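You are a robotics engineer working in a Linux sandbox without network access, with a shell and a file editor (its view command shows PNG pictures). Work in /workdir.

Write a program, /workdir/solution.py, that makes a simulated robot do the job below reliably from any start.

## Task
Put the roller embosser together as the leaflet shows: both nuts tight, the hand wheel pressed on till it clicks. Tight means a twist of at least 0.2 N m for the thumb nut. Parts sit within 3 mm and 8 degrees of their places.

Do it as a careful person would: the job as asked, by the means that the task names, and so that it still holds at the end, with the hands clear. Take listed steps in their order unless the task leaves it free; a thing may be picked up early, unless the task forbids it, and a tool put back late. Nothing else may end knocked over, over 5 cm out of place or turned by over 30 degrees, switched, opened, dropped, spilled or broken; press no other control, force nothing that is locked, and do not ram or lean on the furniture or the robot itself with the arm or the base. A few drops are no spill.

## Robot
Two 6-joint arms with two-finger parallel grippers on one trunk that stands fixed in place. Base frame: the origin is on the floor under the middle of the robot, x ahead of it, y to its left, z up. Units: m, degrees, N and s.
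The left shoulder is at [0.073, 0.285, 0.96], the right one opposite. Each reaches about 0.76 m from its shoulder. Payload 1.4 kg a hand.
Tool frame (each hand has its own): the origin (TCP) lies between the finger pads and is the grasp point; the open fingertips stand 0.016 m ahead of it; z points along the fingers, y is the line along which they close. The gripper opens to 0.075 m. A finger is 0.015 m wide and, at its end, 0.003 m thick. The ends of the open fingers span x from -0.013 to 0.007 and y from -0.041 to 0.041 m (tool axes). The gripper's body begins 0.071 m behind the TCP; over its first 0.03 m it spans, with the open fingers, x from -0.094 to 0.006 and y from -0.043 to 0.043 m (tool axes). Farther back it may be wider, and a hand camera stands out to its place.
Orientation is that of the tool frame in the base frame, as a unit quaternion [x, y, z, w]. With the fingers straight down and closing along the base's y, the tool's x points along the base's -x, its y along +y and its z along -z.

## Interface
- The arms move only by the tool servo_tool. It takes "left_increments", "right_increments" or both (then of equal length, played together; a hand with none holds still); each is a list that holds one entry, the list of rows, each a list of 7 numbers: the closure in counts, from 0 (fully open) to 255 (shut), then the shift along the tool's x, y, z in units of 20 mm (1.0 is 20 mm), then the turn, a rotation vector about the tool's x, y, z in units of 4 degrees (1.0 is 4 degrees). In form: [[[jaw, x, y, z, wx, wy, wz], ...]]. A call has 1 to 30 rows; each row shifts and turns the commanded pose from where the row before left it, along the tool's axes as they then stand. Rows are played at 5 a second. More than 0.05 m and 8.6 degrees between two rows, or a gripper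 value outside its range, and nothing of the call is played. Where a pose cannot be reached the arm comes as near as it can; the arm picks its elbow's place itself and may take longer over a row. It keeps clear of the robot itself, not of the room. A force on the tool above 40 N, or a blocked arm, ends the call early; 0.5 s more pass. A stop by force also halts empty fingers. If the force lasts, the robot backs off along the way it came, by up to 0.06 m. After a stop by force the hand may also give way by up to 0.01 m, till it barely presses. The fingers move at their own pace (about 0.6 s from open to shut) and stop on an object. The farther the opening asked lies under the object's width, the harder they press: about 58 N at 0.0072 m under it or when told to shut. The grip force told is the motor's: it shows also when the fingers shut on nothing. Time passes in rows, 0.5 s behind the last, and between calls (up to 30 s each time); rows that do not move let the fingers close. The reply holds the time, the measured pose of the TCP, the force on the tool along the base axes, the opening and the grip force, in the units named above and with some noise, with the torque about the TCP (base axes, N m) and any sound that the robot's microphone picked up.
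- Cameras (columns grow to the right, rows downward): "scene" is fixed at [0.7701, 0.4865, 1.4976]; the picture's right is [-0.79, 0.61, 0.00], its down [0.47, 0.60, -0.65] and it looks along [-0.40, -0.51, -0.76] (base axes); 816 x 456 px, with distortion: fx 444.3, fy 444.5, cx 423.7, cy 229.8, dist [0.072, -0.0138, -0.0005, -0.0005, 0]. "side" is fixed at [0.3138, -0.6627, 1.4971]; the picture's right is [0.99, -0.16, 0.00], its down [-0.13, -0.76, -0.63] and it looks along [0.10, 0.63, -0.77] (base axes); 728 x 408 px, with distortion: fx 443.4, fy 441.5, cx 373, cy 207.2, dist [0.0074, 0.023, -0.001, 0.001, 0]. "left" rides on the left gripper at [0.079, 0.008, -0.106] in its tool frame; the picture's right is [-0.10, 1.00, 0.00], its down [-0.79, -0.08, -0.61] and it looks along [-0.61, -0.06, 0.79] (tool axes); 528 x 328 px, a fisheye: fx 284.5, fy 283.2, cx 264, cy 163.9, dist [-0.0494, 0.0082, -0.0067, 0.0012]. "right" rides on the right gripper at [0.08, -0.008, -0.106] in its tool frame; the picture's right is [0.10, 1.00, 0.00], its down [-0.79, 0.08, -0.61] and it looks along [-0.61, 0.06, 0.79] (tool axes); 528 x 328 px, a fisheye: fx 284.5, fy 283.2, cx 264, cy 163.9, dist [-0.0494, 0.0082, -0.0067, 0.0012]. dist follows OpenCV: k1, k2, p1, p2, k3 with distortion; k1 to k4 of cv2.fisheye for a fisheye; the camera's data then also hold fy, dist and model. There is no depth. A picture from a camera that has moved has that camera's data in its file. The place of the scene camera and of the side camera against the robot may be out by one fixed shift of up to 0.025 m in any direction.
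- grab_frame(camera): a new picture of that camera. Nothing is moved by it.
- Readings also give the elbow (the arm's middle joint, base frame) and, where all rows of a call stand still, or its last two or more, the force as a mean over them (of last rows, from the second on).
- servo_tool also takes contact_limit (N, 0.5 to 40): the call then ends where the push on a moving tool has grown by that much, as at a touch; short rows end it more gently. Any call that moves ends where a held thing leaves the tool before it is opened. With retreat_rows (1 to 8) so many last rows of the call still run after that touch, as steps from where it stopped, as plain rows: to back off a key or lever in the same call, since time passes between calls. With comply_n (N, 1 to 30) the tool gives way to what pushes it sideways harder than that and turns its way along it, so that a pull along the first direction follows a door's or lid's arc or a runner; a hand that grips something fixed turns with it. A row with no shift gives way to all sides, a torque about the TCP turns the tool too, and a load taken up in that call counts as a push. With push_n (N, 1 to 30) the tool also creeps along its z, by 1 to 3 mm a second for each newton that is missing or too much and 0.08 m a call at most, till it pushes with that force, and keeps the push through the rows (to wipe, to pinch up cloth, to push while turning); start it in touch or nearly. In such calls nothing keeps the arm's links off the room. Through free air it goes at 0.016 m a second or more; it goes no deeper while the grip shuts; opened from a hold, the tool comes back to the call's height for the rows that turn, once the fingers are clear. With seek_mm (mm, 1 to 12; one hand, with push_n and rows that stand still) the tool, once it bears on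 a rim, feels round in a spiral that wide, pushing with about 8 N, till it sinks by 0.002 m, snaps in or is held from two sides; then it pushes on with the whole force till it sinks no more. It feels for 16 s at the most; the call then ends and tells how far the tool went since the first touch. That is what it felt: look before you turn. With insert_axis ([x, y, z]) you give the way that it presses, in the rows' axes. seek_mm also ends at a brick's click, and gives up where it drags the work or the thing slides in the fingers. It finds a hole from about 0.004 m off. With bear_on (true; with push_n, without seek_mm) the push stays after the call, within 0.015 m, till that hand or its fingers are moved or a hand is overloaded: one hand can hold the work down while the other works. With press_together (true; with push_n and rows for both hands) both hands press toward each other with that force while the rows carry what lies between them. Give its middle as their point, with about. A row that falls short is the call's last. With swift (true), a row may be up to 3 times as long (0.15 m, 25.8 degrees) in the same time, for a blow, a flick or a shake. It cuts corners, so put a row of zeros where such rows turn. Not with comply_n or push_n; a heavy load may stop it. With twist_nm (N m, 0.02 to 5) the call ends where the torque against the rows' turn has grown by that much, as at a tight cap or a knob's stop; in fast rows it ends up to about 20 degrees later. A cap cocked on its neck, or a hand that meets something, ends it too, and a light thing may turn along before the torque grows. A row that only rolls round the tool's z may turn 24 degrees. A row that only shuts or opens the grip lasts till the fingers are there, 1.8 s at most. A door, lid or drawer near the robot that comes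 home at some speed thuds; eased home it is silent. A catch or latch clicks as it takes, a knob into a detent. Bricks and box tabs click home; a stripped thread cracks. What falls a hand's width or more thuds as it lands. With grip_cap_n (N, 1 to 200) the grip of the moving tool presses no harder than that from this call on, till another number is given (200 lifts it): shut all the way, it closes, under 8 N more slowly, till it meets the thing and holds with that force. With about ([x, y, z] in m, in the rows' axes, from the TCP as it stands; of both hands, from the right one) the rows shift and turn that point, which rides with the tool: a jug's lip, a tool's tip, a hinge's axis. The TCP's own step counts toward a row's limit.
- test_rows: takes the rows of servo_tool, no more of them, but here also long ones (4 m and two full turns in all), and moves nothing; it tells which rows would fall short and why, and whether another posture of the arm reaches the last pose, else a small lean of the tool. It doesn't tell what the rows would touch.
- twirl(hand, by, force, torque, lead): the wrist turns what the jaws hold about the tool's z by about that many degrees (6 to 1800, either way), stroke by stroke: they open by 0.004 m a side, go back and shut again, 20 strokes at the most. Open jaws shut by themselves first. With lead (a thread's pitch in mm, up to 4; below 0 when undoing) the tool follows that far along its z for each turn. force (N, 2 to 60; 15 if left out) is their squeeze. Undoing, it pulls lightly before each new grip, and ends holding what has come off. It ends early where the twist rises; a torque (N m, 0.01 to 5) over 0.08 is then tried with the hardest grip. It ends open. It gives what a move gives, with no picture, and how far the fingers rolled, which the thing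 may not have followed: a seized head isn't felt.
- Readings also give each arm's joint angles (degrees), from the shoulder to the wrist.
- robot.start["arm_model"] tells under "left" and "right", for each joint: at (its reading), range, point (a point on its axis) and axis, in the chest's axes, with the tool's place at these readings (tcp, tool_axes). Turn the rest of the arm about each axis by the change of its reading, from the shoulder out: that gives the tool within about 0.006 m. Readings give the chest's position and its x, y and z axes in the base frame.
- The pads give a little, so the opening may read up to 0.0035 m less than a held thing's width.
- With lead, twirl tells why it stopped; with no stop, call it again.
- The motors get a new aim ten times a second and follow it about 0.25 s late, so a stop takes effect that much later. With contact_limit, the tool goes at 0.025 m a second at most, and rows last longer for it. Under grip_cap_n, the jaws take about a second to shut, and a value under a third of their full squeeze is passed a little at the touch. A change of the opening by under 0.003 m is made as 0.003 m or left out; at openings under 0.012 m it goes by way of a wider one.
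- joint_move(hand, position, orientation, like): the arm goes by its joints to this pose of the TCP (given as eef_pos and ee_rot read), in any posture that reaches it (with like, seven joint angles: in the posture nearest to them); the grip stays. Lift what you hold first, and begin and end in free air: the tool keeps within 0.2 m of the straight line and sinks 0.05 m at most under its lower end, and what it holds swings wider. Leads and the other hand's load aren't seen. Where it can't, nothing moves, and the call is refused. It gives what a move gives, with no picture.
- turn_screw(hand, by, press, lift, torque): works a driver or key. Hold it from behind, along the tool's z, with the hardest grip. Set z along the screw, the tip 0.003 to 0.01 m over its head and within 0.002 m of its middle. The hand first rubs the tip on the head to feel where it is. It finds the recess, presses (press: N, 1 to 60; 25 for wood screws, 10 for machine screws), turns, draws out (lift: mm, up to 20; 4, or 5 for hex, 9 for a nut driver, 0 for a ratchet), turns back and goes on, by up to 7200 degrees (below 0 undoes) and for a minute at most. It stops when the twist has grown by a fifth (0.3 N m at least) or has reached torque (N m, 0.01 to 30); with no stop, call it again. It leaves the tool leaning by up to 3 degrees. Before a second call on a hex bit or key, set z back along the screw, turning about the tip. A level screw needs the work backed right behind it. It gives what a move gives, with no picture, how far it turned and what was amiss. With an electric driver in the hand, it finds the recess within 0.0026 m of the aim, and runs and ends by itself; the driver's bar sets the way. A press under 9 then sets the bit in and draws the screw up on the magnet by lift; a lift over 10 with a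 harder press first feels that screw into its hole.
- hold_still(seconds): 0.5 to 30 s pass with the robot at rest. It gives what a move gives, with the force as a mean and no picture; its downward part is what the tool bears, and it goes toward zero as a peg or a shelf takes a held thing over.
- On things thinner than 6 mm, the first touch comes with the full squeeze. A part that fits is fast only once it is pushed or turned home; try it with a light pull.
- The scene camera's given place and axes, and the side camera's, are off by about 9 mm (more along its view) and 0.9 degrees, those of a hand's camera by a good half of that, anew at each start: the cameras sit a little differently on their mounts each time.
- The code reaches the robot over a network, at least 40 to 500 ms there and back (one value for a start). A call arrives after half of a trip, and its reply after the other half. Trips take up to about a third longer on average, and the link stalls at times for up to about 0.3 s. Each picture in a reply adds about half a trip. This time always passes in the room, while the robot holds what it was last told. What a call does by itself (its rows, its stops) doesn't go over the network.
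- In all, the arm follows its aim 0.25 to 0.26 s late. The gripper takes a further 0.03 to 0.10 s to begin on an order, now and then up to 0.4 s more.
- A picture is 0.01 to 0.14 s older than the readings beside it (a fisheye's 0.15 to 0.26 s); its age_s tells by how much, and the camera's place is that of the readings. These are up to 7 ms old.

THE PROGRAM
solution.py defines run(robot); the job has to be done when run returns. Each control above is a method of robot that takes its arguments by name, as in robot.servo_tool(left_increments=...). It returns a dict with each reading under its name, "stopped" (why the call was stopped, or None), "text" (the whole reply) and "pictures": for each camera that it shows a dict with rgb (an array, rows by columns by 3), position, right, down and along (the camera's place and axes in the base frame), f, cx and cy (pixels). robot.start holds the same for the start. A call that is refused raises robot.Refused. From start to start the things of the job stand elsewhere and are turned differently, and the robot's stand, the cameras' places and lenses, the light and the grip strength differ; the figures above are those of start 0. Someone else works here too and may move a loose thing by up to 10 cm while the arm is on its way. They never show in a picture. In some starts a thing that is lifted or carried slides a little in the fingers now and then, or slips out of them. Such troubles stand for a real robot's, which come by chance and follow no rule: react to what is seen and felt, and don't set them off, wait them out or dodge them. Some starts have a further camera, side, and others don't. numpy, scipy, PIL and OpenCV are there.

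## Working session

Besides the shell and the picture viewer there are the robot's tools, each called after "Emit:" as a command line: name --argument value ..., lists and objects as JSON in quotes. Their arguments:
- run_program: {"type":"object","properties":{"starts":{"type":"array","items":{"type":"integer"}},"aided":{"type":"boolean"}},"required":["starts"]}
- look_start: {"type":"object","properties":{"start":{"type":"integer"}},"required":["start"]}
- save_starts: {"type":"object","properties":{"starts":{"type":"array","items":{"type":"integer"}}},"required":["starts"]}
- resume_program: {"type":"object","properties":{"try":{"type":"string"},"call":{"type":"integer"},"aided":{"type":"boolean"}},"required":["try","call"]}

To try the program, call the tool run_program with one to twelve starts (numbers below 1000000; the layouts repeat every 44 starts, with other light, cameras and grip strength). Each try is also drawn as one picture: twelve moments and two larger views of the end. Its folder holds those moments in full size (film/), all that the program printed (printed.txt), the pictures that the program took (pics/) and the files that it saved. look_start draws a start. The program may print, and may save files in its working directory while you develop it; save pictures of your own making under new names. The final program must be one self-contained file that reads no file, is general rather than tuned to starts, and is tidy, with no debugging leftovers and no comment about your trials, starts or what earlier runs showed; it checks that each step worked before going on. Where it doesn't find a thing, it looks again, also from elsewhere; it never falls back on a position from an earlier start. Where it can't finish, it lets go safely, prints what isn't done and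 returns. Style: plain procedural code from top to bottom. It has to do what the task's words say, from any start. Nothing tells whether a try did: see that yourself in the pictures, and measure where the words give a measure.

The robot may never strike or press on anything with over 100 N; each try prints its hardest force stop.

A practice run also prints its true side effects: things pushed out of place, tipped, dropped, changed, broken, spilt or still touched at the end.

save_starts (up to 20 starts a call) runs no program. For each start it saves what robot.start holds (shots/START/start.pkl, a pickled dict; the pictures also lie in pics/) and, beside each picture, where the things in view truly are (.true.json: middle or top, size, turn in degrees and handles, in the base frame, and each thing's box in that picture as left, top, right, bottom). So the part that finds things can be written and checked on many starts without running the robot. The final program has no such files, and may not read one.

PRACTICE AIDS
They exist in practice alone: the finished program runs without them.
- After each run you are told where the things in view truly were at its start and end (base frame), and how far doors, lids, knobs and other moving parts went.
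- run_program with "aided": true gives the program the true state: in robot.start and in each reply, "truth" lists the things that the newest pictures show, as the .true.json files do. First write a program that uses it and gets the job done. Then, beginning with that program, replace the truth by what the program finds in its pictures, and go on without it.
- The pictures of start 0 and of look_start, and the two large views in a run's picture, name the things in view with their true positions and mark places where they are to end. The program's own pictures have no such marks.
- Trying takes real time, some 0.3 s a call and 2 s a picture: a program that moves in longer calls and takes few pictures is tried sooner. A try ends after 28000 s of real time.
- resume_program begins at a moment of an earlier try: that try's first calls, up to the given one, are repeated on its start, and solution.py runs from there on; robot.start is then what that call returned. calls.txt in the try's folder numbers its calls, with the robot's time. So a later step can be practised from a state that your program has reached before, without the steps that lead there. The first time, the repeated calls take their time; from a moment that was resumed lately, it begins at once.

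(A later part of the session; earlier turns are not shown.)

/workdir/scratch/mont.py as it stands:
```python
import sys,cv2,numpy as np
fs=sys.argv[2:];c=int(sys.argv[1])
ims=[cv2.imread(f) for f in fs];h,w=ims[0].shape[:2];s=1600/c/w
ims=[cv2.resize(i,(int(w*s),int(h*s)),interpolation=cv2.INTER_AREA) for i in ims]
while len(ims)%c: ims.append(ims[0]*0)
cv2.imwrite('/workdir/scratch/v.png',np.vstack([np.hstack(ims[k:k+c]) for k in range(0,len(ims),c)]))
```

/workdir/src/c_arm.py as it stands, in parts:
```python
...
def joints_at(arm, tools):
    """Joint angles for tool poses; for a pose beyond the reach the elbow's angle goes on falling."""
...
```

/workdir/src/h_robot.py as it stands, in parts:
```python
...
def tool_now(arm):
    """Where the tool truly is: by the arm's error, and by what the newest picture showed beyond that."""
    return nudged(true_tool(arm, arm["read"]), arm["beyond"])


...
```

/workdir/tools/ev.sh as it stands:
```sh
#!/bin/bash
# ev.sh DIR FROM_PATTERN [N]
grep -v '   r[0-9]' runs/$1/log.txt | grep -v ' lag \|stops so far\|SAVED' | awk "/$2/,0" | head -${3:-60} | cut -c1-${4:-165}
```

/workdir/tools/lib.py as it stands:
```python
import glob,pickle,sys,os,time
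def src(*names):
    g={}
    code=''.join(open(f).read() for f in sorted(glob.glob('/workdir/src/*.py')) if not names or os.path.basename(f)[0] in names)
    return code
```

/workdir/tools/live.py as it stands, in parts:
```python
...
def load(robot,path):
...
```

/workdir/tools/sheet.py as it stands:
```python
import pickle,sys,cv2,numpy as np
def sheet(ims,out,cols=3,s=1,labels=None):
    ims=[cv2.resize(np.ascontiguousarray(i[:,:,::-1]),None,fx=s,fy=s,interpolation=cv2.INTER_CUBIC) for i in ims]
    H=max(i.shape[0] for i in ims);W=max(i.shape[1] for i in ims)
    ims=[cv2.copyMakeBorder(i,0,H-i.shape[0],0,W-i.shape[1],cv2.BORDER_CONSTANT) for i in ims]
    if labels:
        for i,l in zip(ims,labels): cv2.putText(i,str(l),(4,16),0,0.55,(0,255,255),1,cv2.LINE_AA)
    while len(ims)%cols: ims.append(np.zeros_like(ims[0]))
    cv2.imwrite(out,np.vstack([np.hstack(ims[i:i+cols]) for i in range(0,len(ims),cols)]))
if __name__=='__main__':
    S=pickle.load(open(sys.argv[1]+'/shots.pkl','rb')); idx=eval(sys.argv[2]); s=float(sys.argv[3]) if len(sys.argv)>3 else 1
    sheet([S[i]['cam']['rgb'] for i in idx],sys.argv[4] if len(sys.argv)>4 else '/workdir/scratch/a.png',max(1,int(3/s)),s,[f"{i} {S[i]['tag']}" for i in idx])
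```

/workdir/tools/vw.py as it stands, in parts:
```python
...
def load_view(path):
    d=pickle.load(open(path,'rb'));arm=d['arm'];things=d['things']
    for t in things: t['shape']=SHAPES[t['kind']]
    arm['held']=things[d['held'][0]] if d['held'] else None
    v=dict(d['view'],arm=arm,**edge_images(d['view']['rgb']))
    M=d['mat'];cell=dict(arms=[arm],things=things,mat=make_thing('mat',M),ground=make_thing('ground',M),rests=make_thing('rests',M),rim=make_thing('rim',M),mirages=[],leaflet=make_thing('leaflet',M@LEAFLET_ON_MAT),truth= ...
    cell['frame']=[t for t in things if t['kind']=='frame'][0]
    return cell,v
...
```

```bash
cd /workdir; awk -F'[][]' '$2>=455 && $2<=500' runs/041_start704/moves.txt | cut -c1-120; sed -n '459,464p' runs/041_start704/calls.txt | cut -c1-400; cat tools/live.py
```

```text
[456] r [ 392.9 -269.   774.8] tilt 6 F [0.8, -0.7, 1.1] w 32.7
[457] r [ 394.9 -269.7  773.5] tilt 6 F [2.2, 0.2, 0.1] w 32.7
[458] r [ 395.1 -270.1  773.3] tilt 6 F [0.6, 0.1, -0.5] w 18.6
[459] r [ 392.7 -270.6  800. ] tilt 6 F [1.1, 0.0, -1.8] w 18.6
[460] r [364.1  22.1 884.4] tilt 5 F [-1.6, -1.4, -0.9] w 18.6
[462] r [364.2  20.3 874. ] tilt 5 F [-5.1, -3.6, -0.2] w 18.6
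[463] r [366.9  22.6 871.6] tilt 5 F [6.0, 6.8, 3.1] w 18.6
[465] r [367.9  23.4 876. ] tilt 4 F [-6.1, -4.8, -1.3] w 18.6
[466] r [369.4  24.7 878.2] tilt 4 F [0.6, 0.2, 0.0] w 18.6
[467] r [370.2  25.7 877.4] tilt 3 F [0.3, 0.5, -0.6] w 18.6
[468] r [370.6  24.5 872.9] tilt 3 F [1.1, 1.2, -0.1] w 18.6
[469] r [370.7  25.7 871.5] tilt 3 F [-1.4, -0.8, -0.9] w 18.6
[470] r [370.7  25.8 870. ] tilt 3 F [4.3, 4.1, 2.2] w 18.6
[471] r [370.2  25.4 869.4] tilt 3 F [3.0, 4.1, 2.6] w 18.6
[472] r [370.7  24.9 869.1] tilt 3 F [-5.3, -4.6, 1.4] w 18.6
[473] r [372.6  28.3 869.2] tilt 2 F [1.4, 2.1, 2.2] w 18.6
[474] r [371.7  27.4 881. ] tilt 3 F [1.3, 1.8, -0.8] w 18.6
[477] r [376.8  34.1 895.4] tilt 1 F [6.9, 6.0, 0.9] w 18.6
[478] r [376.9  33.3 894.8] tilt 1 F [-1.1, -0.6, -1.2] w 18.6
[479] r [375.5  32.1 894.6] tilt 2 F [-1.2, -0.9, -0.9] w 18.6
[480] r [369.6  26.  884.1] tilt 1 F [1.4, 1.1, -0.7] w 18.6
[481] r [369.9  27.9 884.9] tilt 1 F [-2.2, -2.1, -0.5] w 18.6
[482] r [370.1  28.2 881.6] tilt 1 F [0.9, 1.3, 0.7] w 18.6
[483] r [369.8  27.4 878.2] tilt 1 F [1.1, 1.3, -0.7] w 18.6
[484] r [370.8  27.9 876.8] tilt 1 F [0.9, 1.2, 0.3] w 18.6
[485] r [369.4  27.6 872.4] tilt 1 F [-3.4, -3.1, 0.0] w 18.6
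[486] r [370.5  28.5 871.7] tilt 1 F [4.8, 4.5, 0.5] w 18.6
[487] r [370.7  28.  867.9] tilt 1 F [0.7, 0.0, 0.5] w 18.6
[488] r [369.9  28.4 867.8] tilt 2 F [6.2, 5.6, 3.4] w 18.6
[489] r [370.5  27.9 867.3] tilt 2 F [2.2, 1.7, 3.4] w 18.6
[492] r [372.1  28.7 876.9] tilt 3 F [0.1, 0.0, 0.5] w 18.6
[493] r [376.6  34.3 895. ] tilt 1 F [0.7, 1.3, -0.3] w 18.6
[496] r [373.5  31.9 890.1] tilt 1 F [-5.6, -6.3, -1.1] w 18.6
[498] r [372.2  29.7 887.1] tilt 2 F [-1.3, -1.3, -0.3] w 18.6
[499] r [371.5  29.6 886. ] tilt 2 F [0.2, -0.3, -1.0] w 18.6
459 659.3 s servo_tool
460 662.3 s servo_tool
461 662.6 s grab_frame
462 664.0 s servo_tool
463 665.0 s servo_tool
464 665.3 s grab_frame
# helpers for test programs that run on the robot
import sys; sys.path[:0]=['/workdir/tools']
from lib import *
exec(compile(src(),'SRC','exec'))
from sheet import sheet
np.set_printoptions(suppress=True,precision=2,linewidth=200)
U=np.array([1000]*3+[57.3]*3)
NAME={'embosser frame':'frame','half bearing':'half','double bearing':'double','spring pad':'pad','rubber roller':'rubber','flower roller':'flower','top bridge':'bridge','feed plate':'feed','thumb nut':'nut','hand wheel':'wheel'}
G={'calls':0,'truth':None,'log':None}
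def log(*a):
    if G['log'] is None: G['log']=open('log.txt','w')
    print(f"[{G['calls']}]",*a,file=G['log'],flush=True)
class Proxy:
    def __init__(s,r): s.r=r;s.start=r.start;s.Refused=r.Refused;G.update(calls=0,log=None,moves=None,truth=r.start.get('truth'))
    def __getattr__(s,n):
        def call(**k):
            G['calls']+=1;r=getattr(s.r,n)(**k);G['last']=r
            if r.get('truth'): G['truth']=r['truth']
            if n=='servo_tool':
                for l in r['text'].split('\n'):
                    if not l.startswith(('time_s','left_','right_','left ','right ','chest','stopped','stops so far')) and l.strip(): log('NOTE',l[:200])
            if r.get('stopped'): log('STOPPED',n,r['stopped'])
            for l in r['text'].split('\n'):
                if n!='servo_tool' and any(w in l.lower() for w in('sound','heard','click','thud','crack')): log('HEARD',l[:200])
            return r
        return call
def state(cell,arm,tag=''):
    r=cell['reply'];h=arm['hand']
    log(tag,'lag',gap(arm['aim'],arm['read'])*U,'F',r.get(h+'_mean force',r[h+'_wrist_force']),'T',r[h+'_wrist_torque'],'w',arm['opening'],r['stopped'] or '')
def save(cell,name):
    c={k:v for k,v in cell.items() if k not in('robot','reply','grasps','blank view','rim')}
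    sh=[(t,t.pop('shape')) for t in cell['things']+[cell[k] for k in('mat','ground','rests','leaflet')]]
    pickle.dump((c,G['calls']),open(f'{name}.pkl','wb'))
    for t,s in sh: t['shape']=s
    log('SAVED',name)
def load(robot,path):
    c,n=pickle.load(open(path,'rb'))
    c['rim']=make_thing('rim',c['mat']['pose']);c.setdefault('mirages',[])
    for t in c['things']+[c[k] for k in('mat','ground','rests','leaflet')]: t['shape']=SHAPES[t['kind']]
    c.update(robot=robot,grasps={});c.setdefault('clicked',False)
    for t in c['things']:
        if t['kind'] in('flower','wheel') and not t['seat'] and t['pose'][1,0]>0: t['pose']=t['pose']@turn(Z,180)
    st=pickle.load(open('/workdir/shots/0/start.pkl','rb'))['pictures']['left'];c['blank view']={'rgb':st['rgb'],'lens':st}
    for t in c['things']: t.setdefault('unsure',False);t.setdefault('misses',0)
    for a in c['arms']: a.setdefault('shunned',[])
    if robot: G['calls']=n;take_in(c,robot.start)
    return c
def drawn(view,things,others=None,s=2,g=0.7):
    im=cv2.resize((255*(view['rgb']/255)**g).astype(np.uint8),None,fx=s,fy=s,interpolation=cv2.INTER_CUBIC)
    for t in things:
        e=edges_of(view,t,*visible_outline(view,t,things if others is None else others))
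        for u in e['pixels']: cv2.circle(im,(int(((u[0]+.5)*s-.5)*16),int(((u[1]+.5)*s-.5)*16)),8,(0,255,255),-1,cv2.LINE_AA,4)
    return im
def shot(cell,view,name,things=None):
    cv2.imwrite(f"{G['calls']:03d}_{name}.jpg",drawn(view,things or cell['things'],cell['things'])[:,:,::-1])
def raw(v): return dict(hand=v['arm']['hand'],rgb=v['rgb'],lens=v['lens'],read=v['read'],camera=v['camera'],opening=v['opening'],mount=v['arm']['mount'])
def true_in_frame(kind,near=None):
    T=G['truth'];F=[t for t in T if t['name']=='embosser frame']
    if F: G['F']=shift(*F[0]['centre'])@turn(Z,F[0]['yaw'])@shift(z=-.056)
    return [(apply(inverse(G['F']),t['centre']).round(4)*1000,t['tilt'],t['yaw'],[round(z*1000-749) for z in t['foot_top_z']]) for t in T if NAME.get(t['name'])==kind and np.linalg.norm(apply(inverse(G['F']),t['centre'])[:2])<.125]
def file_view(cell,path,opening):
    import json
    j=json.load(open(path+'.json'));j['rgb']=cv2.imread(path+'.png')[:,:,::-1].copy()
    return make_view(cell['arms'][path.endswith('right')],j,opening)
def crop(view,things,others=None,r=55,s=4):
    u=project(view['lens'],apply(inverse(view['camera']),things[0]['pose'][:3,3][None]))[0]
    return cv2.getRectSubPix(drawn(view,things,others,s),(2*r*s,2*r*s),(float(u[0]*s),float(u[1]*s)))
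def brief(r): return ' | '.join(l for l in r['text'].split('\n') if not l.startswith(('left_','right_','left ','right ','chest')))
exec(compile(open('/workdir/tools/hooks.py').read(),'HOOKS','exec'))
```

```bash
cd /workdir; cat > scratch/q1.py <<'E'
import sys; sys.path.insert(0,'/workdir/tools')
from vw import *
np.set_printoptions(precision=1,suppress=True,linewidth=170)
for f in sys.argv[1:]:
    cell,v=load_view(f);arm=v['arm']
    print(f.split('/')[-1],arm['hand'],'read j',np.degrees(joints_at(arm,arm['read'])),'aim j',np.degrees(joints_at(arm,arm['aim'])),'true j',np.degrees(joints_at(arm,tool_now(arm))),'pos',arm['read'][:3,3]*1000)
print('err',np.degrees(arm['error'][:9]),arm['error'][9:12]*1000,np.degrees(arm['error'][12:]))
E
cd runs/041_start704; ls *.view | awk -F_ '$1>=452 && $1<=520 || $1>1100' | tr '\n' ' '; python ../../scratch/q1.py 123_double.view 157_double.view 461_double.view 464_double.view 476_double.view 494_double.view 497_double.view 500_double.view 513_double.view 879_double.view
```

```text
1104_bridge.view 1115_check_bridge.view 1118_hover_nut.view 1124_nut.view 1135_nut.view 1147_check_nut.view 1149_look.view 1188_check_nut.view 1190_hover_nut.view 1197_nut.view 1209_nut.view 1221_nut.view 1233_check_nut.view 1236_look.view 1276_check_nut.view 1279_hover_feed.view 1288_feed.view 1291_feed.view 1294_feed.view 1314_feed.view 1317_feed.view 1320_feed.view 1340_feed.view 1343_feed.view 1346_feed.view 1366_feed.view 1369_feed.view 1372_feed.view 1392_feed.view 1395_feed.view 1398_feed.view 1418_feed.view 1421_feed.view 1424_feed.view 1444_feed.view 1447_feed.view 1450_feed.view 1470_feed.view 1473_feed.view 1476_feed.view 1496_feed.view 1499_feed.view 1502_feed.view 1522_feed.view 1525_feed.view 1528_feed.view 1548_feed.view 1551_feed.view 1554_feed.view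 1574_feed.view 1577_feed.view 1580_feed.view 1600_feed.view 1603_feed.view 1606_feed.view 1626_feed.view 1629_feed.view 1632_feed.view 1652_feed.view 1655_feed.view 1658_feed.view 1678_feed.view 1681_feed.view 1684_feed.view 1715_hover_feed.view 452_hover_double.view 461_double.view 464_double.view 476_double.view 494_double.view 497_double.view 500_double.view 513_double.view 516_double.view 519_double.view 123_double.view right read j [26.3 58.  42.1 86.2  0.8 -2.7] aim j [26.3 56.8 44.4 84.7  0.7 -2.6] true j [27.6 49.9 56.8 73.8  0.1 -3.2] pos [ 441.6 -111.2  881.7]
157_double.view right read j [ 51.   15.4 121.6  -1.4 -15.   14.7] aim j [ 50.7  15.9 121.8  -1.4 -14.4  14.8] true j [ 54.1  12.5 125.   -6.6 -18.2  14.9] pos [359.8  19.2 876.4]
461_double.view right read j [44.7 46.9 59.8 68.5  0.9 16.7] aim j [44.5 47.5 60.7 67.7  1.  16.6] true j [46.8 42.1 67.7 59.9 -0.4 17. ] pos [364.1  22.1 884.4]
464_double.view right read j [44.5 63.7 33.1 88.   0.7 16.6] aim j [44.3 69.  23.3 93.3  1.2 16.2] true j [46.5 56.  47.7 75.7 -0.2 16.9] pos [366.9  22.6 871.6]
476_double.view right read j [44.5 63.6 30.8 88.5  0.9 16.7] aim j [44.4 69.8 -9.8 97.9  1.7 16. ] true j [46.3 55.5 46.2 75.8  0.  16.8] pos [371.5  27.1 880.7]
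494_double.view right read j [44.6 64.2 25.8 90.1  1.2 16.4] aim j [ 44.6  68.  -27.2  96.7   1.6  15.7] true j [46.6 53.9 43.7 75.1  0.  16.6] pos [376.6  34.3 895. ]
497_double.view right read j [44.7 61.9 31.5 87.2  1.  16.5] aim j [ 44.5  72.9 -34.4 102.7   1.7  15.5] true j [46.6 53.8 46.6 74.7  0.  16.6] pos [373.5  31.9 890.1]
500_double.view right read j [44.7 61.5 33.4 86.5  1.1 16.4] aim j [ 44.6  74.7 -48.3 105.1   1.9  15.4] true j [46.6 53.9 47.6 74.4  0.  16.6] pos [371.5  29.6 886. ]
513_double.view right read j [44.7 61.4 30.  88.8  1.2 16.4] aim j [ 44.7  74.4 -73.5 106.7   2.3  15.2] true j [46.7 52.7 45.3 75.6  0.1 16.5] pos [372.1  31.7 900. ]
879_double.view right read j [47.8 28.4 94.1 34.4 -7.5 17.1] aim j [47.8 29.1 94.2 33.8 -7.8 17.4] true j [50.4 25.  98.7 28.1 -9.6 17.7] pos [362.3  19.9 873.2]
err [-0.1 -0.2  0.4 -5.6 -0.8 -1.9 -0.1  0.1  0.7] [-23.7   1.3  -1. ] [ 0.4 -0.7]
```

```bash
cd /workdir; tools/ev.sh 041_start704 'SEAT 13' 14 200; cd runs/041_start704;  python ../../scratch/q1.py 1279_hover_feed.view 1288_feed.view 1291_feed.view; awk -F'[][]' '$2>=1277 && $2<=1292' moves.txt | cut -c1-120; grep -v '   r[0-9]' log.txt | tail -22 | cut -c1-170
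```

```text
[1276] ==== SEAT 13 feed plate t=1887
[1276] PLAN feed t=1887 cpu 0.1 right cost 16 moves 1 rise 0.0 open 17 w 3 skew 0
[1279] hover True 0.37 [-1.78 -1.3  -0.28 -0.    0.   -2.23] match 0.90 beyond [ 8.52 -4.06  9.72  0.2  -1.59 -0.67]
[1286] take True w 1.9 [3.54 0.   7.28 0.   0.11 0.  ]
[1288] look F0.53 [1.65 0.48 0.07] P0.49/1013 slip [0. 0. 0. 0. 0. 0.] at [  1.95 -26.25  21.6  -21.18  -0.57  -0.05] true []
[1291] look F0.00 [ 0. -0.  0.] P0.78/992 slip [-0.78  0.11 -0.13  0.17  0.95 -0.76] at [ -0.77 -54.87 194.88 -40.52  -2.35   1.76] true []
[1294] look F0.00 [ 0. -0.  0.] P0.70/995 slip [-0.8   0.11 -0.05  0.07  0.99 -0.8 ] at [ -0.17 -52.14 146.8  -30.9   -2.54   0.83] true []
[1311]   enter 8.5 -> 88.6
[1314] look F0.00 [0. 0. 0.] P0.74/992 slip [-0.77  0.17 -0.12  0.21  0.93 -0.76] at [ -2.66 -48.63 156.82 -32.25  -2.1    0.6 ] true []
[1317] look F0.00 [0. 0. 0.] P0.77/992 slip [-0.82  0.16 -0.02  0.11  0.92 -0.82] at [ -0.6  -53.31 155.23 -33.06  -2.52   0.85] true []
[1320] look F0.00 [ 0. -0.  0.] P0.78/992 slip [-0.83  0.16  0.02  0.04  0.94 -0.85] at [ -0.11 -53.08 160.54 -33.48  -2.74   0.88] true []
[1337]   enter 11.5 -> 103.1
[1340] look F0.00 [ 0. -0.  0.] P0.74/992 slip [-0.78  0.15 -0.1   0.18  0.96 -0.79] at [ -0.94 -49.25 157.23 -32.19  -2.4    0.99] true []
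[1343] look F0.00 [0. 0. 0.] P0.69/992 slip [-0.84  0.16  0.01  0.08  0.91 -0.81] at [ -1.12 -48.81 144.52 -30.14  -2.56   0.93] true []
1279_hover_feed.view right read j [ -2.8  66.9  38.   62.4   8.  -19. ] aim j [ -2.9  64.4  44.1  58.9   7.7 -18.9] true j [ -3.4  57.   53.9  48.6   7.8 -20.5] pos [ 587.4 -316.9  815.1]
1288_feed.view right read j [30.1 54.9 56.6 55.4  1.4  1.6] aim j [30.1 54.8 56.1 55.1  0.7  2.1] true j [31.6 48.6 68.4 44.4 -0.4  1.1] pos [487.8 -45.4 834.1]
1291_feed.view right read j [29.  38.  55.8 53.2  3.9  0.2] aim j [29.4 37.4 55.6 53.2  3.2  0.7] true j [30.5 31.2 65.6 44.3  2.1 -0.4] pos [513.2 -35.5 986.1]
err [-0.1 -0.2  0.4 -5.6 -0.8 -1.9 -0.1  0.1  0.7] [-23.7   1.3  -1. ] [ 0.4 -0.7]
[1277] l [ 305.   391.  1016.5] tilt 9 F [-0.7, -0.4, -1.4] w 42.9
[1278] r [ 587.4 -316.9  815.1] tilt 15 F [6.3, 0.0, 1.0] w 39.5
[1280] r [ 564.4 -315.7  771.4] tilt 13 F [-1.1, 0.1, 0.9] w 16.7
[1281] r [ 569.3 -315.5  773.8] tilt 13 F [-5.6, 1.3, -0.1] w 16.7
[1282] r [ 568.4 -317.1  776.4] tilt 13 F [6.1, -0.7, -1.0] w 16.7
[1283] r [ 572.8 -315.1  767.6] tilt 13 F [-3.3, 0.1, 1.3] w 16.7
[1284] r [ 573.4 -315.2  767.6] tilt 13 F [-4.4, -0.8, 3.9] w 16.7
[1285] r [ 575.3 -315.6  768.5] tilt 13 F [-1.9, -0.8, 3.7] w 1.9
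[1286] r [ 572.4 -313.8  777.1] tilt 12 F [8.9, -1.1, -1.7] w 1.9
[1287] r [487.8 -45.4 834.1] tilt 13 F [-7.0, -3.7, -0.4] w 1.9
[1289] r [512.9 -37.9 962.6] tilt 30 F [-2.1, -0.8, -2.9] w 1.9
[1290] r [513.2 -35.5 986.1] tilt 33 F [2.9, 2.8, -0.4] w 1.9
[1292] r [508.3 -36.8 956.2] tilt 25 F [-2.0, -1.6, 0.0] w 1.9
[1741] SEARCHED feed 0 t=2428 [(array([ 705., -258.,  751.]), 0)] true []
[1741] PLAN feed t=2428 cpu 1.5 None
[1741] FORGET feed [ 705.26 -258.47  751.25]
[1741] SEARCH feed [ 0.71 -0.26  0.75] t=2428
[1741] SAVED search1741
[1769] SEARCHED feed 0 t=2479 [(array([ 707., -257.,  752.]), 0)] true [(array([ 707., -253.,  745.]), 180)]
[1769] PLAN feed t=2479 cpu 1.5 None
[1769] MAKE ROOM
[1769] SAVED room1769
[1769] PLAN feed t=2479 cpu 1.5 None
[1769] FORGET feed [ 707.31 -257.35  751.53]
[1769] SEARCH feed [ 0.71 -0.26  0.75] t=2479
[1769] SAVED search1769
[1797] SEARCHED feed 0 t=2528 [(array([ 709., -257.,  751.]), 0)] true [(array([ 707., -253.,  745.]), 180)]
[1797] PLAN feed t=2528 cpu 1.5 None
[1797] FRAME AT [416.32 -24.2  746.25] 119.85589815920893 t=2528
[1797] SAVED placed
[1797] PLAN feed t=2528 cpu 1.5 None
[1797] MAKE ROOM
[1797] SAVED room1797
[1797] PLAN feed t=2528 cpu 1.5 None
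[1798] END t=2537 cpu 181
```

```bash
cd /workdir; cat scratch/a2.py; cat scratch/smoke.py; cat scratch/p3.py; cat tools/ed.py; cat tools/off.py | head -70
```

```text
import sys; sys.path[:0]=['/workdir/tools']
from live import *
import live
live.log=lambda *a:print(*a)
cell=load(None,sys.argv[1]);k=int(sys.argv[2]);S=SEATS[k];cell['reply']={'time_s':0}
for t in candidates(cell,S['kind']): print(t['kind'],t['pose'][:3,3]*1000,t['pose'][:3,:3].T.ravel())
p=plan_move(cell,candidates(cell,S['kind']),cell['frame']['pose']@S['pose'])
if p:
    T=grasp_pose(p);a=p['arm'];print('tool',T[:3,3]*1000,'z',T[:3,2],'x',T[:3,0],'tilt',angle_between(T[:3,2],-Z),'joints',np.degrees(read_joints(a,T)),'room',joint_room(a,T))
    for T1 in (T,hover_pose(T)):
        g=apply(T1,gripper_shape(p['opening'])['points'])
        print([(o['kind'],round(1000*distance_to(o['shape']['pieces'],apply(inverse(o['pose']),g)).min(),1)) for o in obstacles(cell,p['thing'])+[cell['ground']] if distance_to(o['shape']['pieces'],apply(inverse(o['pose']),g)).min()<.03])
    print(cell['arms'][1]['error'][:9]*57.3)
# runs the program's logic against a kinematic fake; vision results are forced. usage: smoke.py layout failure_rate seed
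import sys,os; sys.path[:0]=['/workdir/tools']
os.makedirs('/tmp/smoke'+sys.argv[3],exist_ok=True);os.chdir('/tmp/smoke'+sys.argv[3])
import live
from live import *
import off,random
s,P,seed=int(sys.argv[1]),float(sys.argv[2]),int(sys.argv[3]);random.seed(seed)
cell=off.truth_cell(s);st=cell['robot'].start;L=live.__dict__
for a in cell['arms']: a['white']=np.array([200.,200,200])
for t in cell['things']: t['support']=.5
bad=lambda w=1: random.random()<P*w
class Fake:
    Refused=RuntimeError;start=st
    def __init__(s): s.p={a['hand']:a['read'] for a in cell['arms']};s.w={'left':.075,'right':.075};s.t=0;s.n=0
    def rep(s,stopped=None,text=''):
        r=dict(text=text,stopped=stopped,time_s=s.t)
        for h,p in s.p.items(): r.update({h+'_eef_pos':p[:3,3],h+'_ee_rot':Rotation.from_matrix(p[:3,:3]).as_quat(),h+'_grip_width':s.w[h],h+'_finger_force':50,h+'_wrist_force':[0,0,0],h+'_wrist_torque':[0,0,.4]})
        return r
    def servo_tool(s,**k):
        stop=None
        for a in cell['arms']:
            h=a['hand']
            for row in k.get(h+'_increments',[[]])[0]:
                assert len(row)==7 and np.isfinite(row).all()
                f=3 if k.get('swift') else 1
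                assert np.linalg.norm(row[1:4])*.02<=.05*f and np.linalg.norm(row[4:])*4<=8.6*f,row
                s.p[h]=s.p[h]@pose(spin(np.radians(4*np.array(row[4:]))),.02*np.array(row[1:4]));s.t+=.2
                s.w[h]=max(.075*(1-row[0]/255),(G.get('w') or 0)*(0 if bad(.004) else 1))
        if 'twist_nm' in k: s.n+=1;stop='twist' if s.n%5==0 else None
        return s.rep(stop,'heard: snap' if G.get('press') and not bad() else '')
    def grab_frame(s,camera):
        a=cell['arms'][camera=='right'];c=s.p[camera]@a['given mount']
        return {'text':'','pictures':{camera:dict(st['pictures'][camera],right=c[:3,0],down=c[:3,1],along=c[:3,2],position=c[:3,3])}}
L['shot']=L['keep']=L['save']=lambda *a,**k:None
L['search_step']=lambda *a,**k:np.zeros(6)
def adjust_(views,things,*a,**k):
    for t in things: t['support']=.05 if bad(.3) else .6-30*(np.linalg.norm(t['pose'][:3,3]-(cell['frame']['pose']@G['S']['pose'])[:3,3])*G['fit'] if G.get('fit') else 0);t['seen']=300;t['colour']=0
L['adjust']=adjust_;L['colour_share']=lambda *a:1.
L['settle']=lambda c,v,g,*a,**k:adjust_(v,[g])
L['appraise']=lambda v,t,o:t.update(distinct=t['support']-.25,bare=0)
L['fit_at']=lambda *a,**k:None;L['with_groove']=lambda v,a,b:b
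def survey_(c): pass
L['survey']=survey_;L['make_cell']=lambda r:(cell.update(robot=r),take_in(cell,F.rep()),cell)[2]
spare=[make_thing(t['kind'],t['pose']) for t in cell['things']]
def find_parts_(c,v,kind,n=0):
    if missing(c,kind) and not bad():
        o=[t for t in spare if t['kind']==kind and not any(overlap(t,u) for u in c['things'])]
        if o: c['things'].append(make_thing(kind,o[0]['pose']))
L['find_parts']=find_parts_
def flag(name,key,val):
    f=L[name]
    def g(*a,**k):
        old=G.get(key);G[key]=val(*a)
        try: return f(*a,**k)
        finally: G[key]=old
    L[name]=g
flag('make_move','w',lambda c,p,*a:p['width']);flag('drag','w',lambda c,p:p['width']);flag('screw_down','w',lambda *a:.026);flag('press_wheel','press',lambda *a:1)
flag('fit_part','S',lambda c,p:p);flag('fit_in_frame','fit',lambda *a:1);flag('lay_aside','w',lambda *a:.019)
f0=L['pick_up']
def pick_(c,p): G['w']=p['width'];return f0(c,p)
L['pick_up']=pick_
f1=L['twist_lag'];L['twist_lag']=lambda a:4 if sys._getframe(1).f_code.co_name=='tighten' else 0
f2=L['offset_now'];L['offset_now']=lambda *a:f2(*a)+(Z*.02 if bad(.5) else 0)
if len(sys.argv)>4: L['DROP'].update({k:.5 for k in COUNTS})
F=Fake();L['run'](F)
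print(open('log.txt').read()[-300:])
import sys; sys.path[:0]=['/workdir/tools']
from off import *
def clamp(tilt,ty,tz,side=-1,flare=-1):
    z=np.array([0,side*np.sin(np.radians(tilt)),-np.cos(np.radians(tilt))]);y=flare*X;R=np.c_[np.cross(y,z),y,z]
    return pose(R,np.array([92,ty,tz])*MM-.016*z)
C=[clamp(30,31,42),clamp(40,29,42)]
for s in map(int,sys.argv[1:]):
    cell=truth_cell(s);F=cell['frame'];t0=time.time()
    goal=working_place(cell);o=f"{s} {(goal[:2,3]*1000).round()} {heading(goal[:,0]):.0f} "
    for _ in range(5):
        path=frame_path(F['pose'],goal)
        if len(path)<4: break
        for t in [t for t in cell['things'] if t['kind'] in SMALL and in_the_way(t,path)]:
            p=plan_aside(cell,t,[make_thing('frame',x) for x in path[::-6]])
            o+=f"aside {t['kind']} "+(f"{p['cost']:.0f} " if p else 'NONE ')
            if p: t['pose']=p['release']['pose']
        p=plan_drag(cell,path)
        if not p: o+='NODRAG ';break
        o+=f"{p['arm']['hand'][0]}{len(p['path'])}/{len(path)} ";F['pose']=p['path'][-1]
    o+=f'{time.time()-t0:.0f}s |';t0=time.time()
    for S in SEATS:
        t1=time.time();L=[t for t in cell['things'] if t['kind']==S['kind'] and not t['seat']]
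        p=plan_move(cell,L,F['pose']@S['pose']);t=p['thing'] if p else L[0]
        o+=f" {S['kind'][:2]}"+(f"{p['arm']['hand'][0].upper()}{p['cost']:.0f}"+'*'*(p['moves']-1)+'~'*int(apart(p['skew'],np.eye(4))[1]/11) if p else 'NONE')+(f'({time.time()-t1:.0f}s)' if time.time()-t1>4 else '')
        t['pose']=F['pose']@S['pose'];t['seat']=S
    o+=' | strokes '+str([max(len(stroke_for(a,(F['pose']@S['pose'])[:3,3])) for a in cell['arms'])*5-5 for S in SEATS[11:13]])
    o+=' clamp '+str(clamp_costs(cell,F['pose']).min(0).round())
    print(o,f'{time.time()-t0:.0f}s',flush=True)
def sub(f,a,b):
    f='/workdir/src/'+f if '/' not in f else f
    s=open(f).read(); assert s.count(a)==1,(f,a,s.count(a)); open(f,'w').write(s.replace(a,b))
def redef(f,name,new):
    """replace the top-level function `name`"""
    import re
    f='/workdir/src/'+f if '/' not in f else f
    s=open(f).read(); m=re.search(r'^def '+name+r'\(.*?(?=\n\n\n|\Z)',s,re.S|re.M); assert m,name
    end='\n' if m.end()==len(s) else ''
    open(f,'w').write(s[:m.start()]+new.strip('\n')+end+s[m.end():])
# offline helpers
import sys; sys.path[:0]=['/workdir/tools']
from lib import *
exec(src())
from sheet import sheet
from truth import things as truth_of
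np.set_printoptions(suppress=True,precision=2,linewidth=200)
U=np.array([1000]*3+[57.3]*3)
NAME={'embosser frame':'frame','half bearing':'half','double bearing':'double','spring pad':'pad','rubber roller':'rubber','flower roller':'flower','top bridge':'bridge','feed plate':'feed','thumb nut':'nut','hand wheel':'wheel'}
def drawn(view,things,others=None,s=2,g=0.7):
    im=cv2.resize((255*(view['rgb']/255)**g).astype(np.uint8),None,fx=s,fy=s,interpolation=cv2.INTER_CUBIC)
    for t in things:
        e=edges_of(view,t,*visible_outline(view,t,things if others is None else others))
        for u in e['pixels']: cv2.circle(im,(int(((u[0]+.5)*s-.5)*16),int(((u[1]+.5)*s-.5)*16)),8,(0,255,255),-1,cv2.LINE_AA,4)
    return im
def load_survey(path):
    R,A,T=pickle.load(open(path,'rb'))
    for a in A: a.update(error=usual_error(a),mount=a['given mount'],held=None,beyond=np.zeros(6));a['error weights']=first_error_weights(a)
    V=[]
    for r in R:
        v=dict(r,arm=A[r['hand']=='right'],**edge_images(r['rgb']));v['camera']=expected_camera(v);V.append(v)
    return {'arms':A,'things':[],'fixed':[]},V
def report(cell,s,T=None):
    T=T or truth_of(s);mat=cell['mat'];T0=truth_of(s%44)
    w=[t for t in T0 if t['name']=='hand wheel'][0];M=shift(*w['centre'])@turn(Z,w['yaw']+180)@shift(-.026,.19,-.024);C=M@inverse(mat['pose']);out=[]
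    for kind,n in COUNTS.items():
        F=[f for f in cell['things'] if f['kind']==kind];o=kind[:3]
        for f in F:
            c=apply(C@f['pose'],{'frame':(0,0,.056),'rubber':(.0095,0,0)}.get(kind,(0,0,0)))
            t=min((t for t in T if NAME.get(t['name'])==kind),key=lambda t:np.linalg.norm(c-t['centre']));d=np.linalg.norm(c-t['centre'])*1000
            tilt=angle_between(f['pose'][:3,2],Z);dt=abs(tilt-t['tilt'])
            if kind in('rubber','flower','wheel'): dt=0
            if kind=='frame': dt=abs((heading(f['pose'][:3,0])-t['yaw']+180)%360-180)
            if kind in('double','pad','nut'): dt=min(dt,abs(180-tilt-t['tilt']))
            o+=f" {f['support']*100:.0f}"+(f"!!({d:.0f},{tilt:.0f}|{t['tilt']})" if d>4 or dt>8 else '')
        if len(F)<n: o+=' !!MISSING'
        out.append(o)
    return f"mat {mat['support']:.2f} {gap(M,mat['pose'])[:3]*1000} "+' '.join(out)
def truth_cell(s):
    """a cell with true poses and nominal arms"""
    T=truth_of(s);w=[t for t in T if t['name']=='hand wheel'][0];M=shift(*w['centre'])@turn(Z,w['yaw']+180)@shift(-.026,.19,-.024)
    st=pickle.load(open(f'/workdir/shots/{s}/start.pkl','rb'))
    cell=make_cell(type('R',(),{'start':st}))
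    cell['mat']=make_thing('mat',M);cell.update(ground=make_thing("ground",M),rests=make_thing("rests",M),rim=make_thing("rim",M),leaflet=make_thing("leaflet",M@LEAFLET_ON_MAT))
    for t in T:
        k=NAME.get(t['name'])
        if not k: continue
        R=turn(Z,t['yaw']);c=np.array(t['centre'])
        if k in('rubber','flower','wheel'): R=pose(M[:3,:3])@turn(Z,-90)
        elif t['tilt']==180: R=R@turn(X,180)
        elif abs(t['tilt']-90)<3: R=R@turn(Y,90)
        elif t['tilt']>1:
            b=beyond_mat(cell,c);o=M[:3,b.argmax()];o=o*np.sign(o@(c-M[:3,3]));tl=t['tilt']
            R=turn(np.cross(Z,o),min(tl,180-tl))@R@(turn(X,180) if tl>90 else np.eye(4))
        P=shift(*c)@R@shift(*-np.array({'frame':(0,0,.056),'rubber':(.0095,0,0)}.get(k,(0,0,0))))
        cell['things'].append(make_thing(k,P))
    cell['frame']=[t for t in cell['things'] if t['kind']=='frame'][0]
    return cell
```

```bash
cd /workdir/runs/041_start704; python ../../scratch/mont.py 2 1279_hover_feed.jpg 1288_feed.jpg 1291_feed.jpg 157_double.jpg; python - <<'E'
import pickle,numpy as np
for f in ('1279_hover_feed.view','041_hover_half.view' ,'1190_hover_nut.view'):
    try: d=pickle.load(open(f,'rb'))
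    except Exception as e: continue
    print([t for t in d['truth'] if 'feed' in t['name']]); print([t['pose'].round(3) for t in d['things'] if t['kind']=='feed'])
E
cat /workdir/src/e_fit.py | sed -n 1,188p
```

```text
[{'name': 'feed plate', 'centre': [0.57, -0.271, 0.76], 'size': [0.132, 0.044, 0.011], 'yaw': -74.0, 'tilt': 4, 'foot_top_z': [0.749, 0.77]}]
[array([[-0.288, -0.958,  0.   ,  0.563],
       [ 0.958, -0.288,  0.   , -0.277],
       [-0.   ,  0.   ,  1.   ,  0.763],
       [ 0.   ,  0.   ,  0.   ,  1.   ]])]
[{'name': 'feed plate', 'centre': [0.57, -0.271, 0.76], 'size': [0.132, 0.044, 0.011], 'yaw': -74.0, 'tilt': 4, 'foot_top_z': [0.749, 0.77]}]
[array([[-0.325, -0.946, -0.   ,  0.565],
       [ 0.946, -0.325,  0.   , -0.276],
       [-0.   ,  0.   ,  1.   ,  0.763],
       [ 0.   ,  0.   ,  0.   ,  1.   ]])]


# ---------------------------------------------------------------- fitting shapes to the views

def spread_of(metres, degrees, axes=np.eye(3)):
    """The covariance of a pose that is known so well along and about the given axes."""
    both = np.kron(np.eye(2), axes)
    return both @ np.diag(np.r_[np.ones(3) * metres, np.radians(np.ones(3) * degrees)] ** 2) @ both.T


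def make_thing(kind, where, spread=None):
    return {"kind": kind, "shape": SHAPES[kind], "pose": where, "spread": spread, "seat": None, "unsure": False, "misses": 0}


STAND = make_thing("stand", np.eye(4))


def make_view(arm, picture, opening):
    view = {"rgb": picture["rgb"], "lens": {key: picture[key] for key in ("f", "fy", "cx", "cy", "dist")}, "arm": arm,
            "opening": opening, "read": given_pose(picture) @ inverse(arm["given mount"]), **edge_images(picture["rgb"])}
    view["camera"] = expected_camera(view)
    return view


def expected_camera(view, step=np.zeros(14)):
    arm = view["arm"]
    return true_tool(arm, view["read"], arm["error"] + step) @ arm["mount"]


def hidden(view, points, others):
    """Which points the gripper or one of the other things covers."""
    mount, eye = view["arm"]["mount"], view["camera"][:3, 3]
    in_tool = apply(mount @ inverse(view["camera"]), points)
    covered = blocked(gripper_shape(view["opening"])["pieces"][:7], in_tool, mount[:3, 3], 0.7 * MM, 1.2 * MM)
    lines = unit(points - eye)
    for other in list(others) + [STAND] * int(eye[0] < 0.17):
        near = (np.linalg.norm(np.cross(lines, other["pose"][:3, 3] - eye), axis=1) < other["shape"]["radius"] + MM) & ~covered
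        if near.any() and other["kind"] != "mat":
            back = inverse(other["pose"])
            covered[near] = blocked(other["shape"]["pieces"], apply(back, points[near]), apply(back, eye), 0.4 * MM, 1.5 * MM)
    return covered


def visible_outline(view, thing, others):
    """The points and tangents, in the thing's frame, of the edges that the view can show."""
    where = inverse(view["camera"]) @ thing["pose"]
    points, tangents = outline(thing["shape"], inverse(where)[:3, 3])
    keep = in_picture(view, project(view["lens"], apply(where, points)), -20)
    keep[keep] = ~hidden(view, apply(thing["pose"], points[keep]), [other for other in others if other is not thing])
    return points[keep], tangents[keep]


def edges_of(view, thing, points, tangents):
    return drawn_edges(view, inverse(view["camera"]) @ thing["pose"], points, tangents, thing["shape"]["step"])


def edge_terms(view, edges, reach):
    """How far each edge point has to move, its weight, and how well the picture already bears it out."""
    offsets, sure = match_edges(view, edges, reach)
    weights = 0.5 * sure * edges["length"] / (1 + (offsets / (0.3 * reach)) ** 2) ** 2
    return offsets, weights, sure * np.exp(-0.5 * (offsets / 0.8) ** 2)


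def adjust(views, things, reaches, others=(), cameras=None, learn=()):
    """Moves the things, the cameras (if their spread is given) and the errors of the arms in learn till the edges fit.

    Each thing gets the spread of the fit, the length of its edges in view (pixels) and the share of them that is borne out."""
    first_camera, first_arm = 6 * len(things), 6 * (len(things) + len(views))
    priors = [(thing.get("expected", thing["pose"]), np.linalg.inv(thing["spread"])) for thing in things]
    errors, outlines = [arm["error"] for arm in learn], {}
    for turn_number, reach in enumerate(reaches):
        size = first_arm + 14 * len(learn)
        matrix, pull = np.eye(size) * 1e-6, np.zeros(size)

        def add(columns, slopes, weights, wanted):
            weighted = slopes.T * weights if weights.ndim == 1 else slopes.T @ weights
            matrix[np.ix_(columns, columns)] += weighted @ slopes
            pull[columns] += weighted @ wanted

        for j, thing in enumerate(things):
            own = np.arange(6 * j, 6 * j + 6)
            add(own, np.eye(6), priors[j][1], gap(thing["pose"], priors[j][0]))
            lengths, borne = 1e-9, 0.0
            for i, view in enumerate(views):
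                if turn_number % 3 == 0:
                    outlines[i, j] = visible_outline(view, thing, others)
                edges = edges_of(view, thing, *outlines[i, j])
                if len(edges["points"]) > 5:
                    offsets, weights, agrees = edge_terms(view, edges, reach)
                    lengths, borne = lengths + edges["length"].sum(), borne + agrees @ edges["length"]
                    eye = view["camera"]
                    slopes, points = edges["slope"] @ eye[:3, :3].T, apply(eye, edges["points"])
                    slopes = np.c_[slopes, np.cross(points - thing["pose"][:3, 3], slopes), -slopes, -np.cross(points - eye[:3, 3], slopes)]
                    columns = own if cameras is None else np.r_[own, first_camera + 6 * i + np.arange(6)]
                    add(columns, slopes[:, :len(columns)], weights, offsets)
            thing["seen"], thing["support"] = lengths, borne / lengths
        for i, view in enumerate(() if cameras is None else views):
            expected, columns, slopes = expected_camera(view), first_camera + 6 * i + np.arange(6), np.eye(6)
            for k, arm in enumerate(learn):
                if arm is view["arm"]:
                    columns = np.r_[columns, first_arm + 14 * k + np.arange(14)]
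                    slopes = np.c_[slopes, np.transpose([gap(expected, expected_camera(view, step)) for step in np.eye(14) * 1e-4]) * -1e4]
            add(columns, slopes, np.linalg.inv(cameras), gap(view["camera"], expected))
        for k, arm in enumerate(learn):
            add(first_arm + 14 * k + np.arange(14), np.eye(14), arm["error weights"], errors[k] - arm["error"])
        spreads = np.linalg.inv(matrix)
        step = spreads @ pull
        for j, thing in enumerate(things):
            thing["pose"] = nudged(thing["pose"], step[6 * j:6 * j + 6])
            thing["fit spread"] = spreads[6 * j:6 * j + 6, 6 * j:6 * j + 6]
        for i, view in enumerate(views):
            view["camera"] = nudged(view["camera"], step[first_camera + 6 * i:][:6])
        for k, arm in enumerate(learn):
            own = slice(first_arm + 14 * k, first_arm + 14 * k + 14)
            arm["error"], arm["fit weights"] = arm["error"] + step[own], np.linalg.inv(spreads[own, own])


def agreement(field, pixels, normals):
    """How well a line field bears out edges at these pixels (-1 to 1)."""
    found = sample(field, pixels)
    return found[..., 0] * (normals[..., 0] ** 2 - normals[..., 1] ** 2) + found[..., 1] * 2 * normals[..., 0] * normals[..., 1]


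def find_mount(arm, views):
    """Finds where the camera sits on its hand from the fingers' outline. Returns the share of it that fits."""
    def edges_in(view, mount):
        return drawn_edges(view, inverse(mount), *finger_edges(view["opening"]), 0.8 * MM)

    mount = arm["given mount"]
    moves = np.stack(np.meshgrid(*[np.arange(-14, 14.1, 1.5) * MM] * 3), -1).reshape(-1, 3)
    scores = -np.linalg.norm(moves, axis=1)
    for view in views:
        edges = {key: values[::4] for key, values in edges_in(view, mount).items()}
        pixels = project(view["lens"], (edges["points"] - (moves @ mount[:3, :3])[:, None]).reshape(-1, 3))
        scores = scores + agreement(line_field(view, 1.5), pixels.reshape(len(moves), -1, 2), edges["normals"]).mean(1)
    mount = shift(*moves[np.argmax(scores)]) @ mount
    for reach in (5, 4, 3, 3, 2, 2):
        matrix = np.linalg.inv(spread_of(6 * MM, 0.4))
        pull, support = matrix @ gap(mount, arm["given mount"]), []
        for view in views:
            edges = edges_in(view, mount)
            offsets, weights, agrees = edge_terms(view, edges, reach)
            slopes = -np.c_[edges["slope"] @ mount[:3, :3].T, np.cross(edges["points"], edges["slope"]) @ mount[:3, :3].T]
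            matrix, pull = matrix + slopes.T * weights @ slopes / len(views), pull + slopes.T @ (weights * offsets) / len(views)
            support.append(agrees.mean())
        mount = nudged(mount, np.linalg.solve(matrix, pull))
    arm["mount"] = mount
    return max(support)


def thinned(edges, count):
    """So many of the edge points, evenly spread along the edges."""
    total = np.cumsum(edges["length"])
    chosen = np.searchsorted(total, spaced(0, total[-1], total[-1] / count))
    return {key: values[chosen] for key, values in edges.items()}


def search_step(shown, pivot, spread, count=700):
    """The small step of things that best brings their edges onto the lines of the views. Shown holds views with edges."""
    rng, root, groups = np.random.default_rng(0), np.linalg.cholesky(spread), []
    for view, edges in shown:
        if edges["length"].sum() > 40:
            edges = thinned(edges, 120)
            drift = edges["drift"] @ view["camera"][:3, :3].T
            drift = np.dstack([drift, np.cross((apply(view["camera"], edges["points"]) - pivot)[:, None], drift)])
            groups.append((line_field(view, 2.0), edges, (drift @ root).reshape(-1, 6)))
    tries = np.vstack([np.zeros(6), rng.normal(size=(2 * count, 6))])
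    for shrink in (0.5, 0.3, 0.18, 0.1, 0):
        scores = -0.004 * (tries ** 2).sum(1)
        for field, edges, drift in groups:
            scores += agreement(field, edges["pixels"] + (tries @ drift.T).reshape(len(tries), -1, 2), edges["normals"]).mean(1) / len(groups)
        best = tries[np.argsort(-scores)[:15]]
        tries = np.vstack([best, best[rng.integers(15, size=count // 2)] + shrink * rng.normal(size=(count // 2, 6))])
    return root @ best[0]


def search_camera(view, things, others, spread):
    """Roughly aligns a view's camera with things whose places are known. The spread is that of the tool."""
    pivot = (view["camera"] @ inverse(view["arm"]["mount"]))[:3, 3]
    parts = [edges_of(view, thing, *visible_outline(view, thing, others)) for thing in things]
    edges = {key: np.concatenate([part[key] for part in parts]) for key in parts[0]}
    view["camera"] = nudged(view["camera"], -search_step([(view, edges)], pivot, spread), pivot)


def search_thing(views, thing, others):
    """Roughly aligns a thing with the views, within its spread."""
    shown = [(view, edges_of(view, thing, *visible_outline(view, thing, others))) for view in views]
    thing["pose"] = nudged(thing["pose"], search_step(shown, thing["pose"][:3, 3], thing["spread"]))
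```

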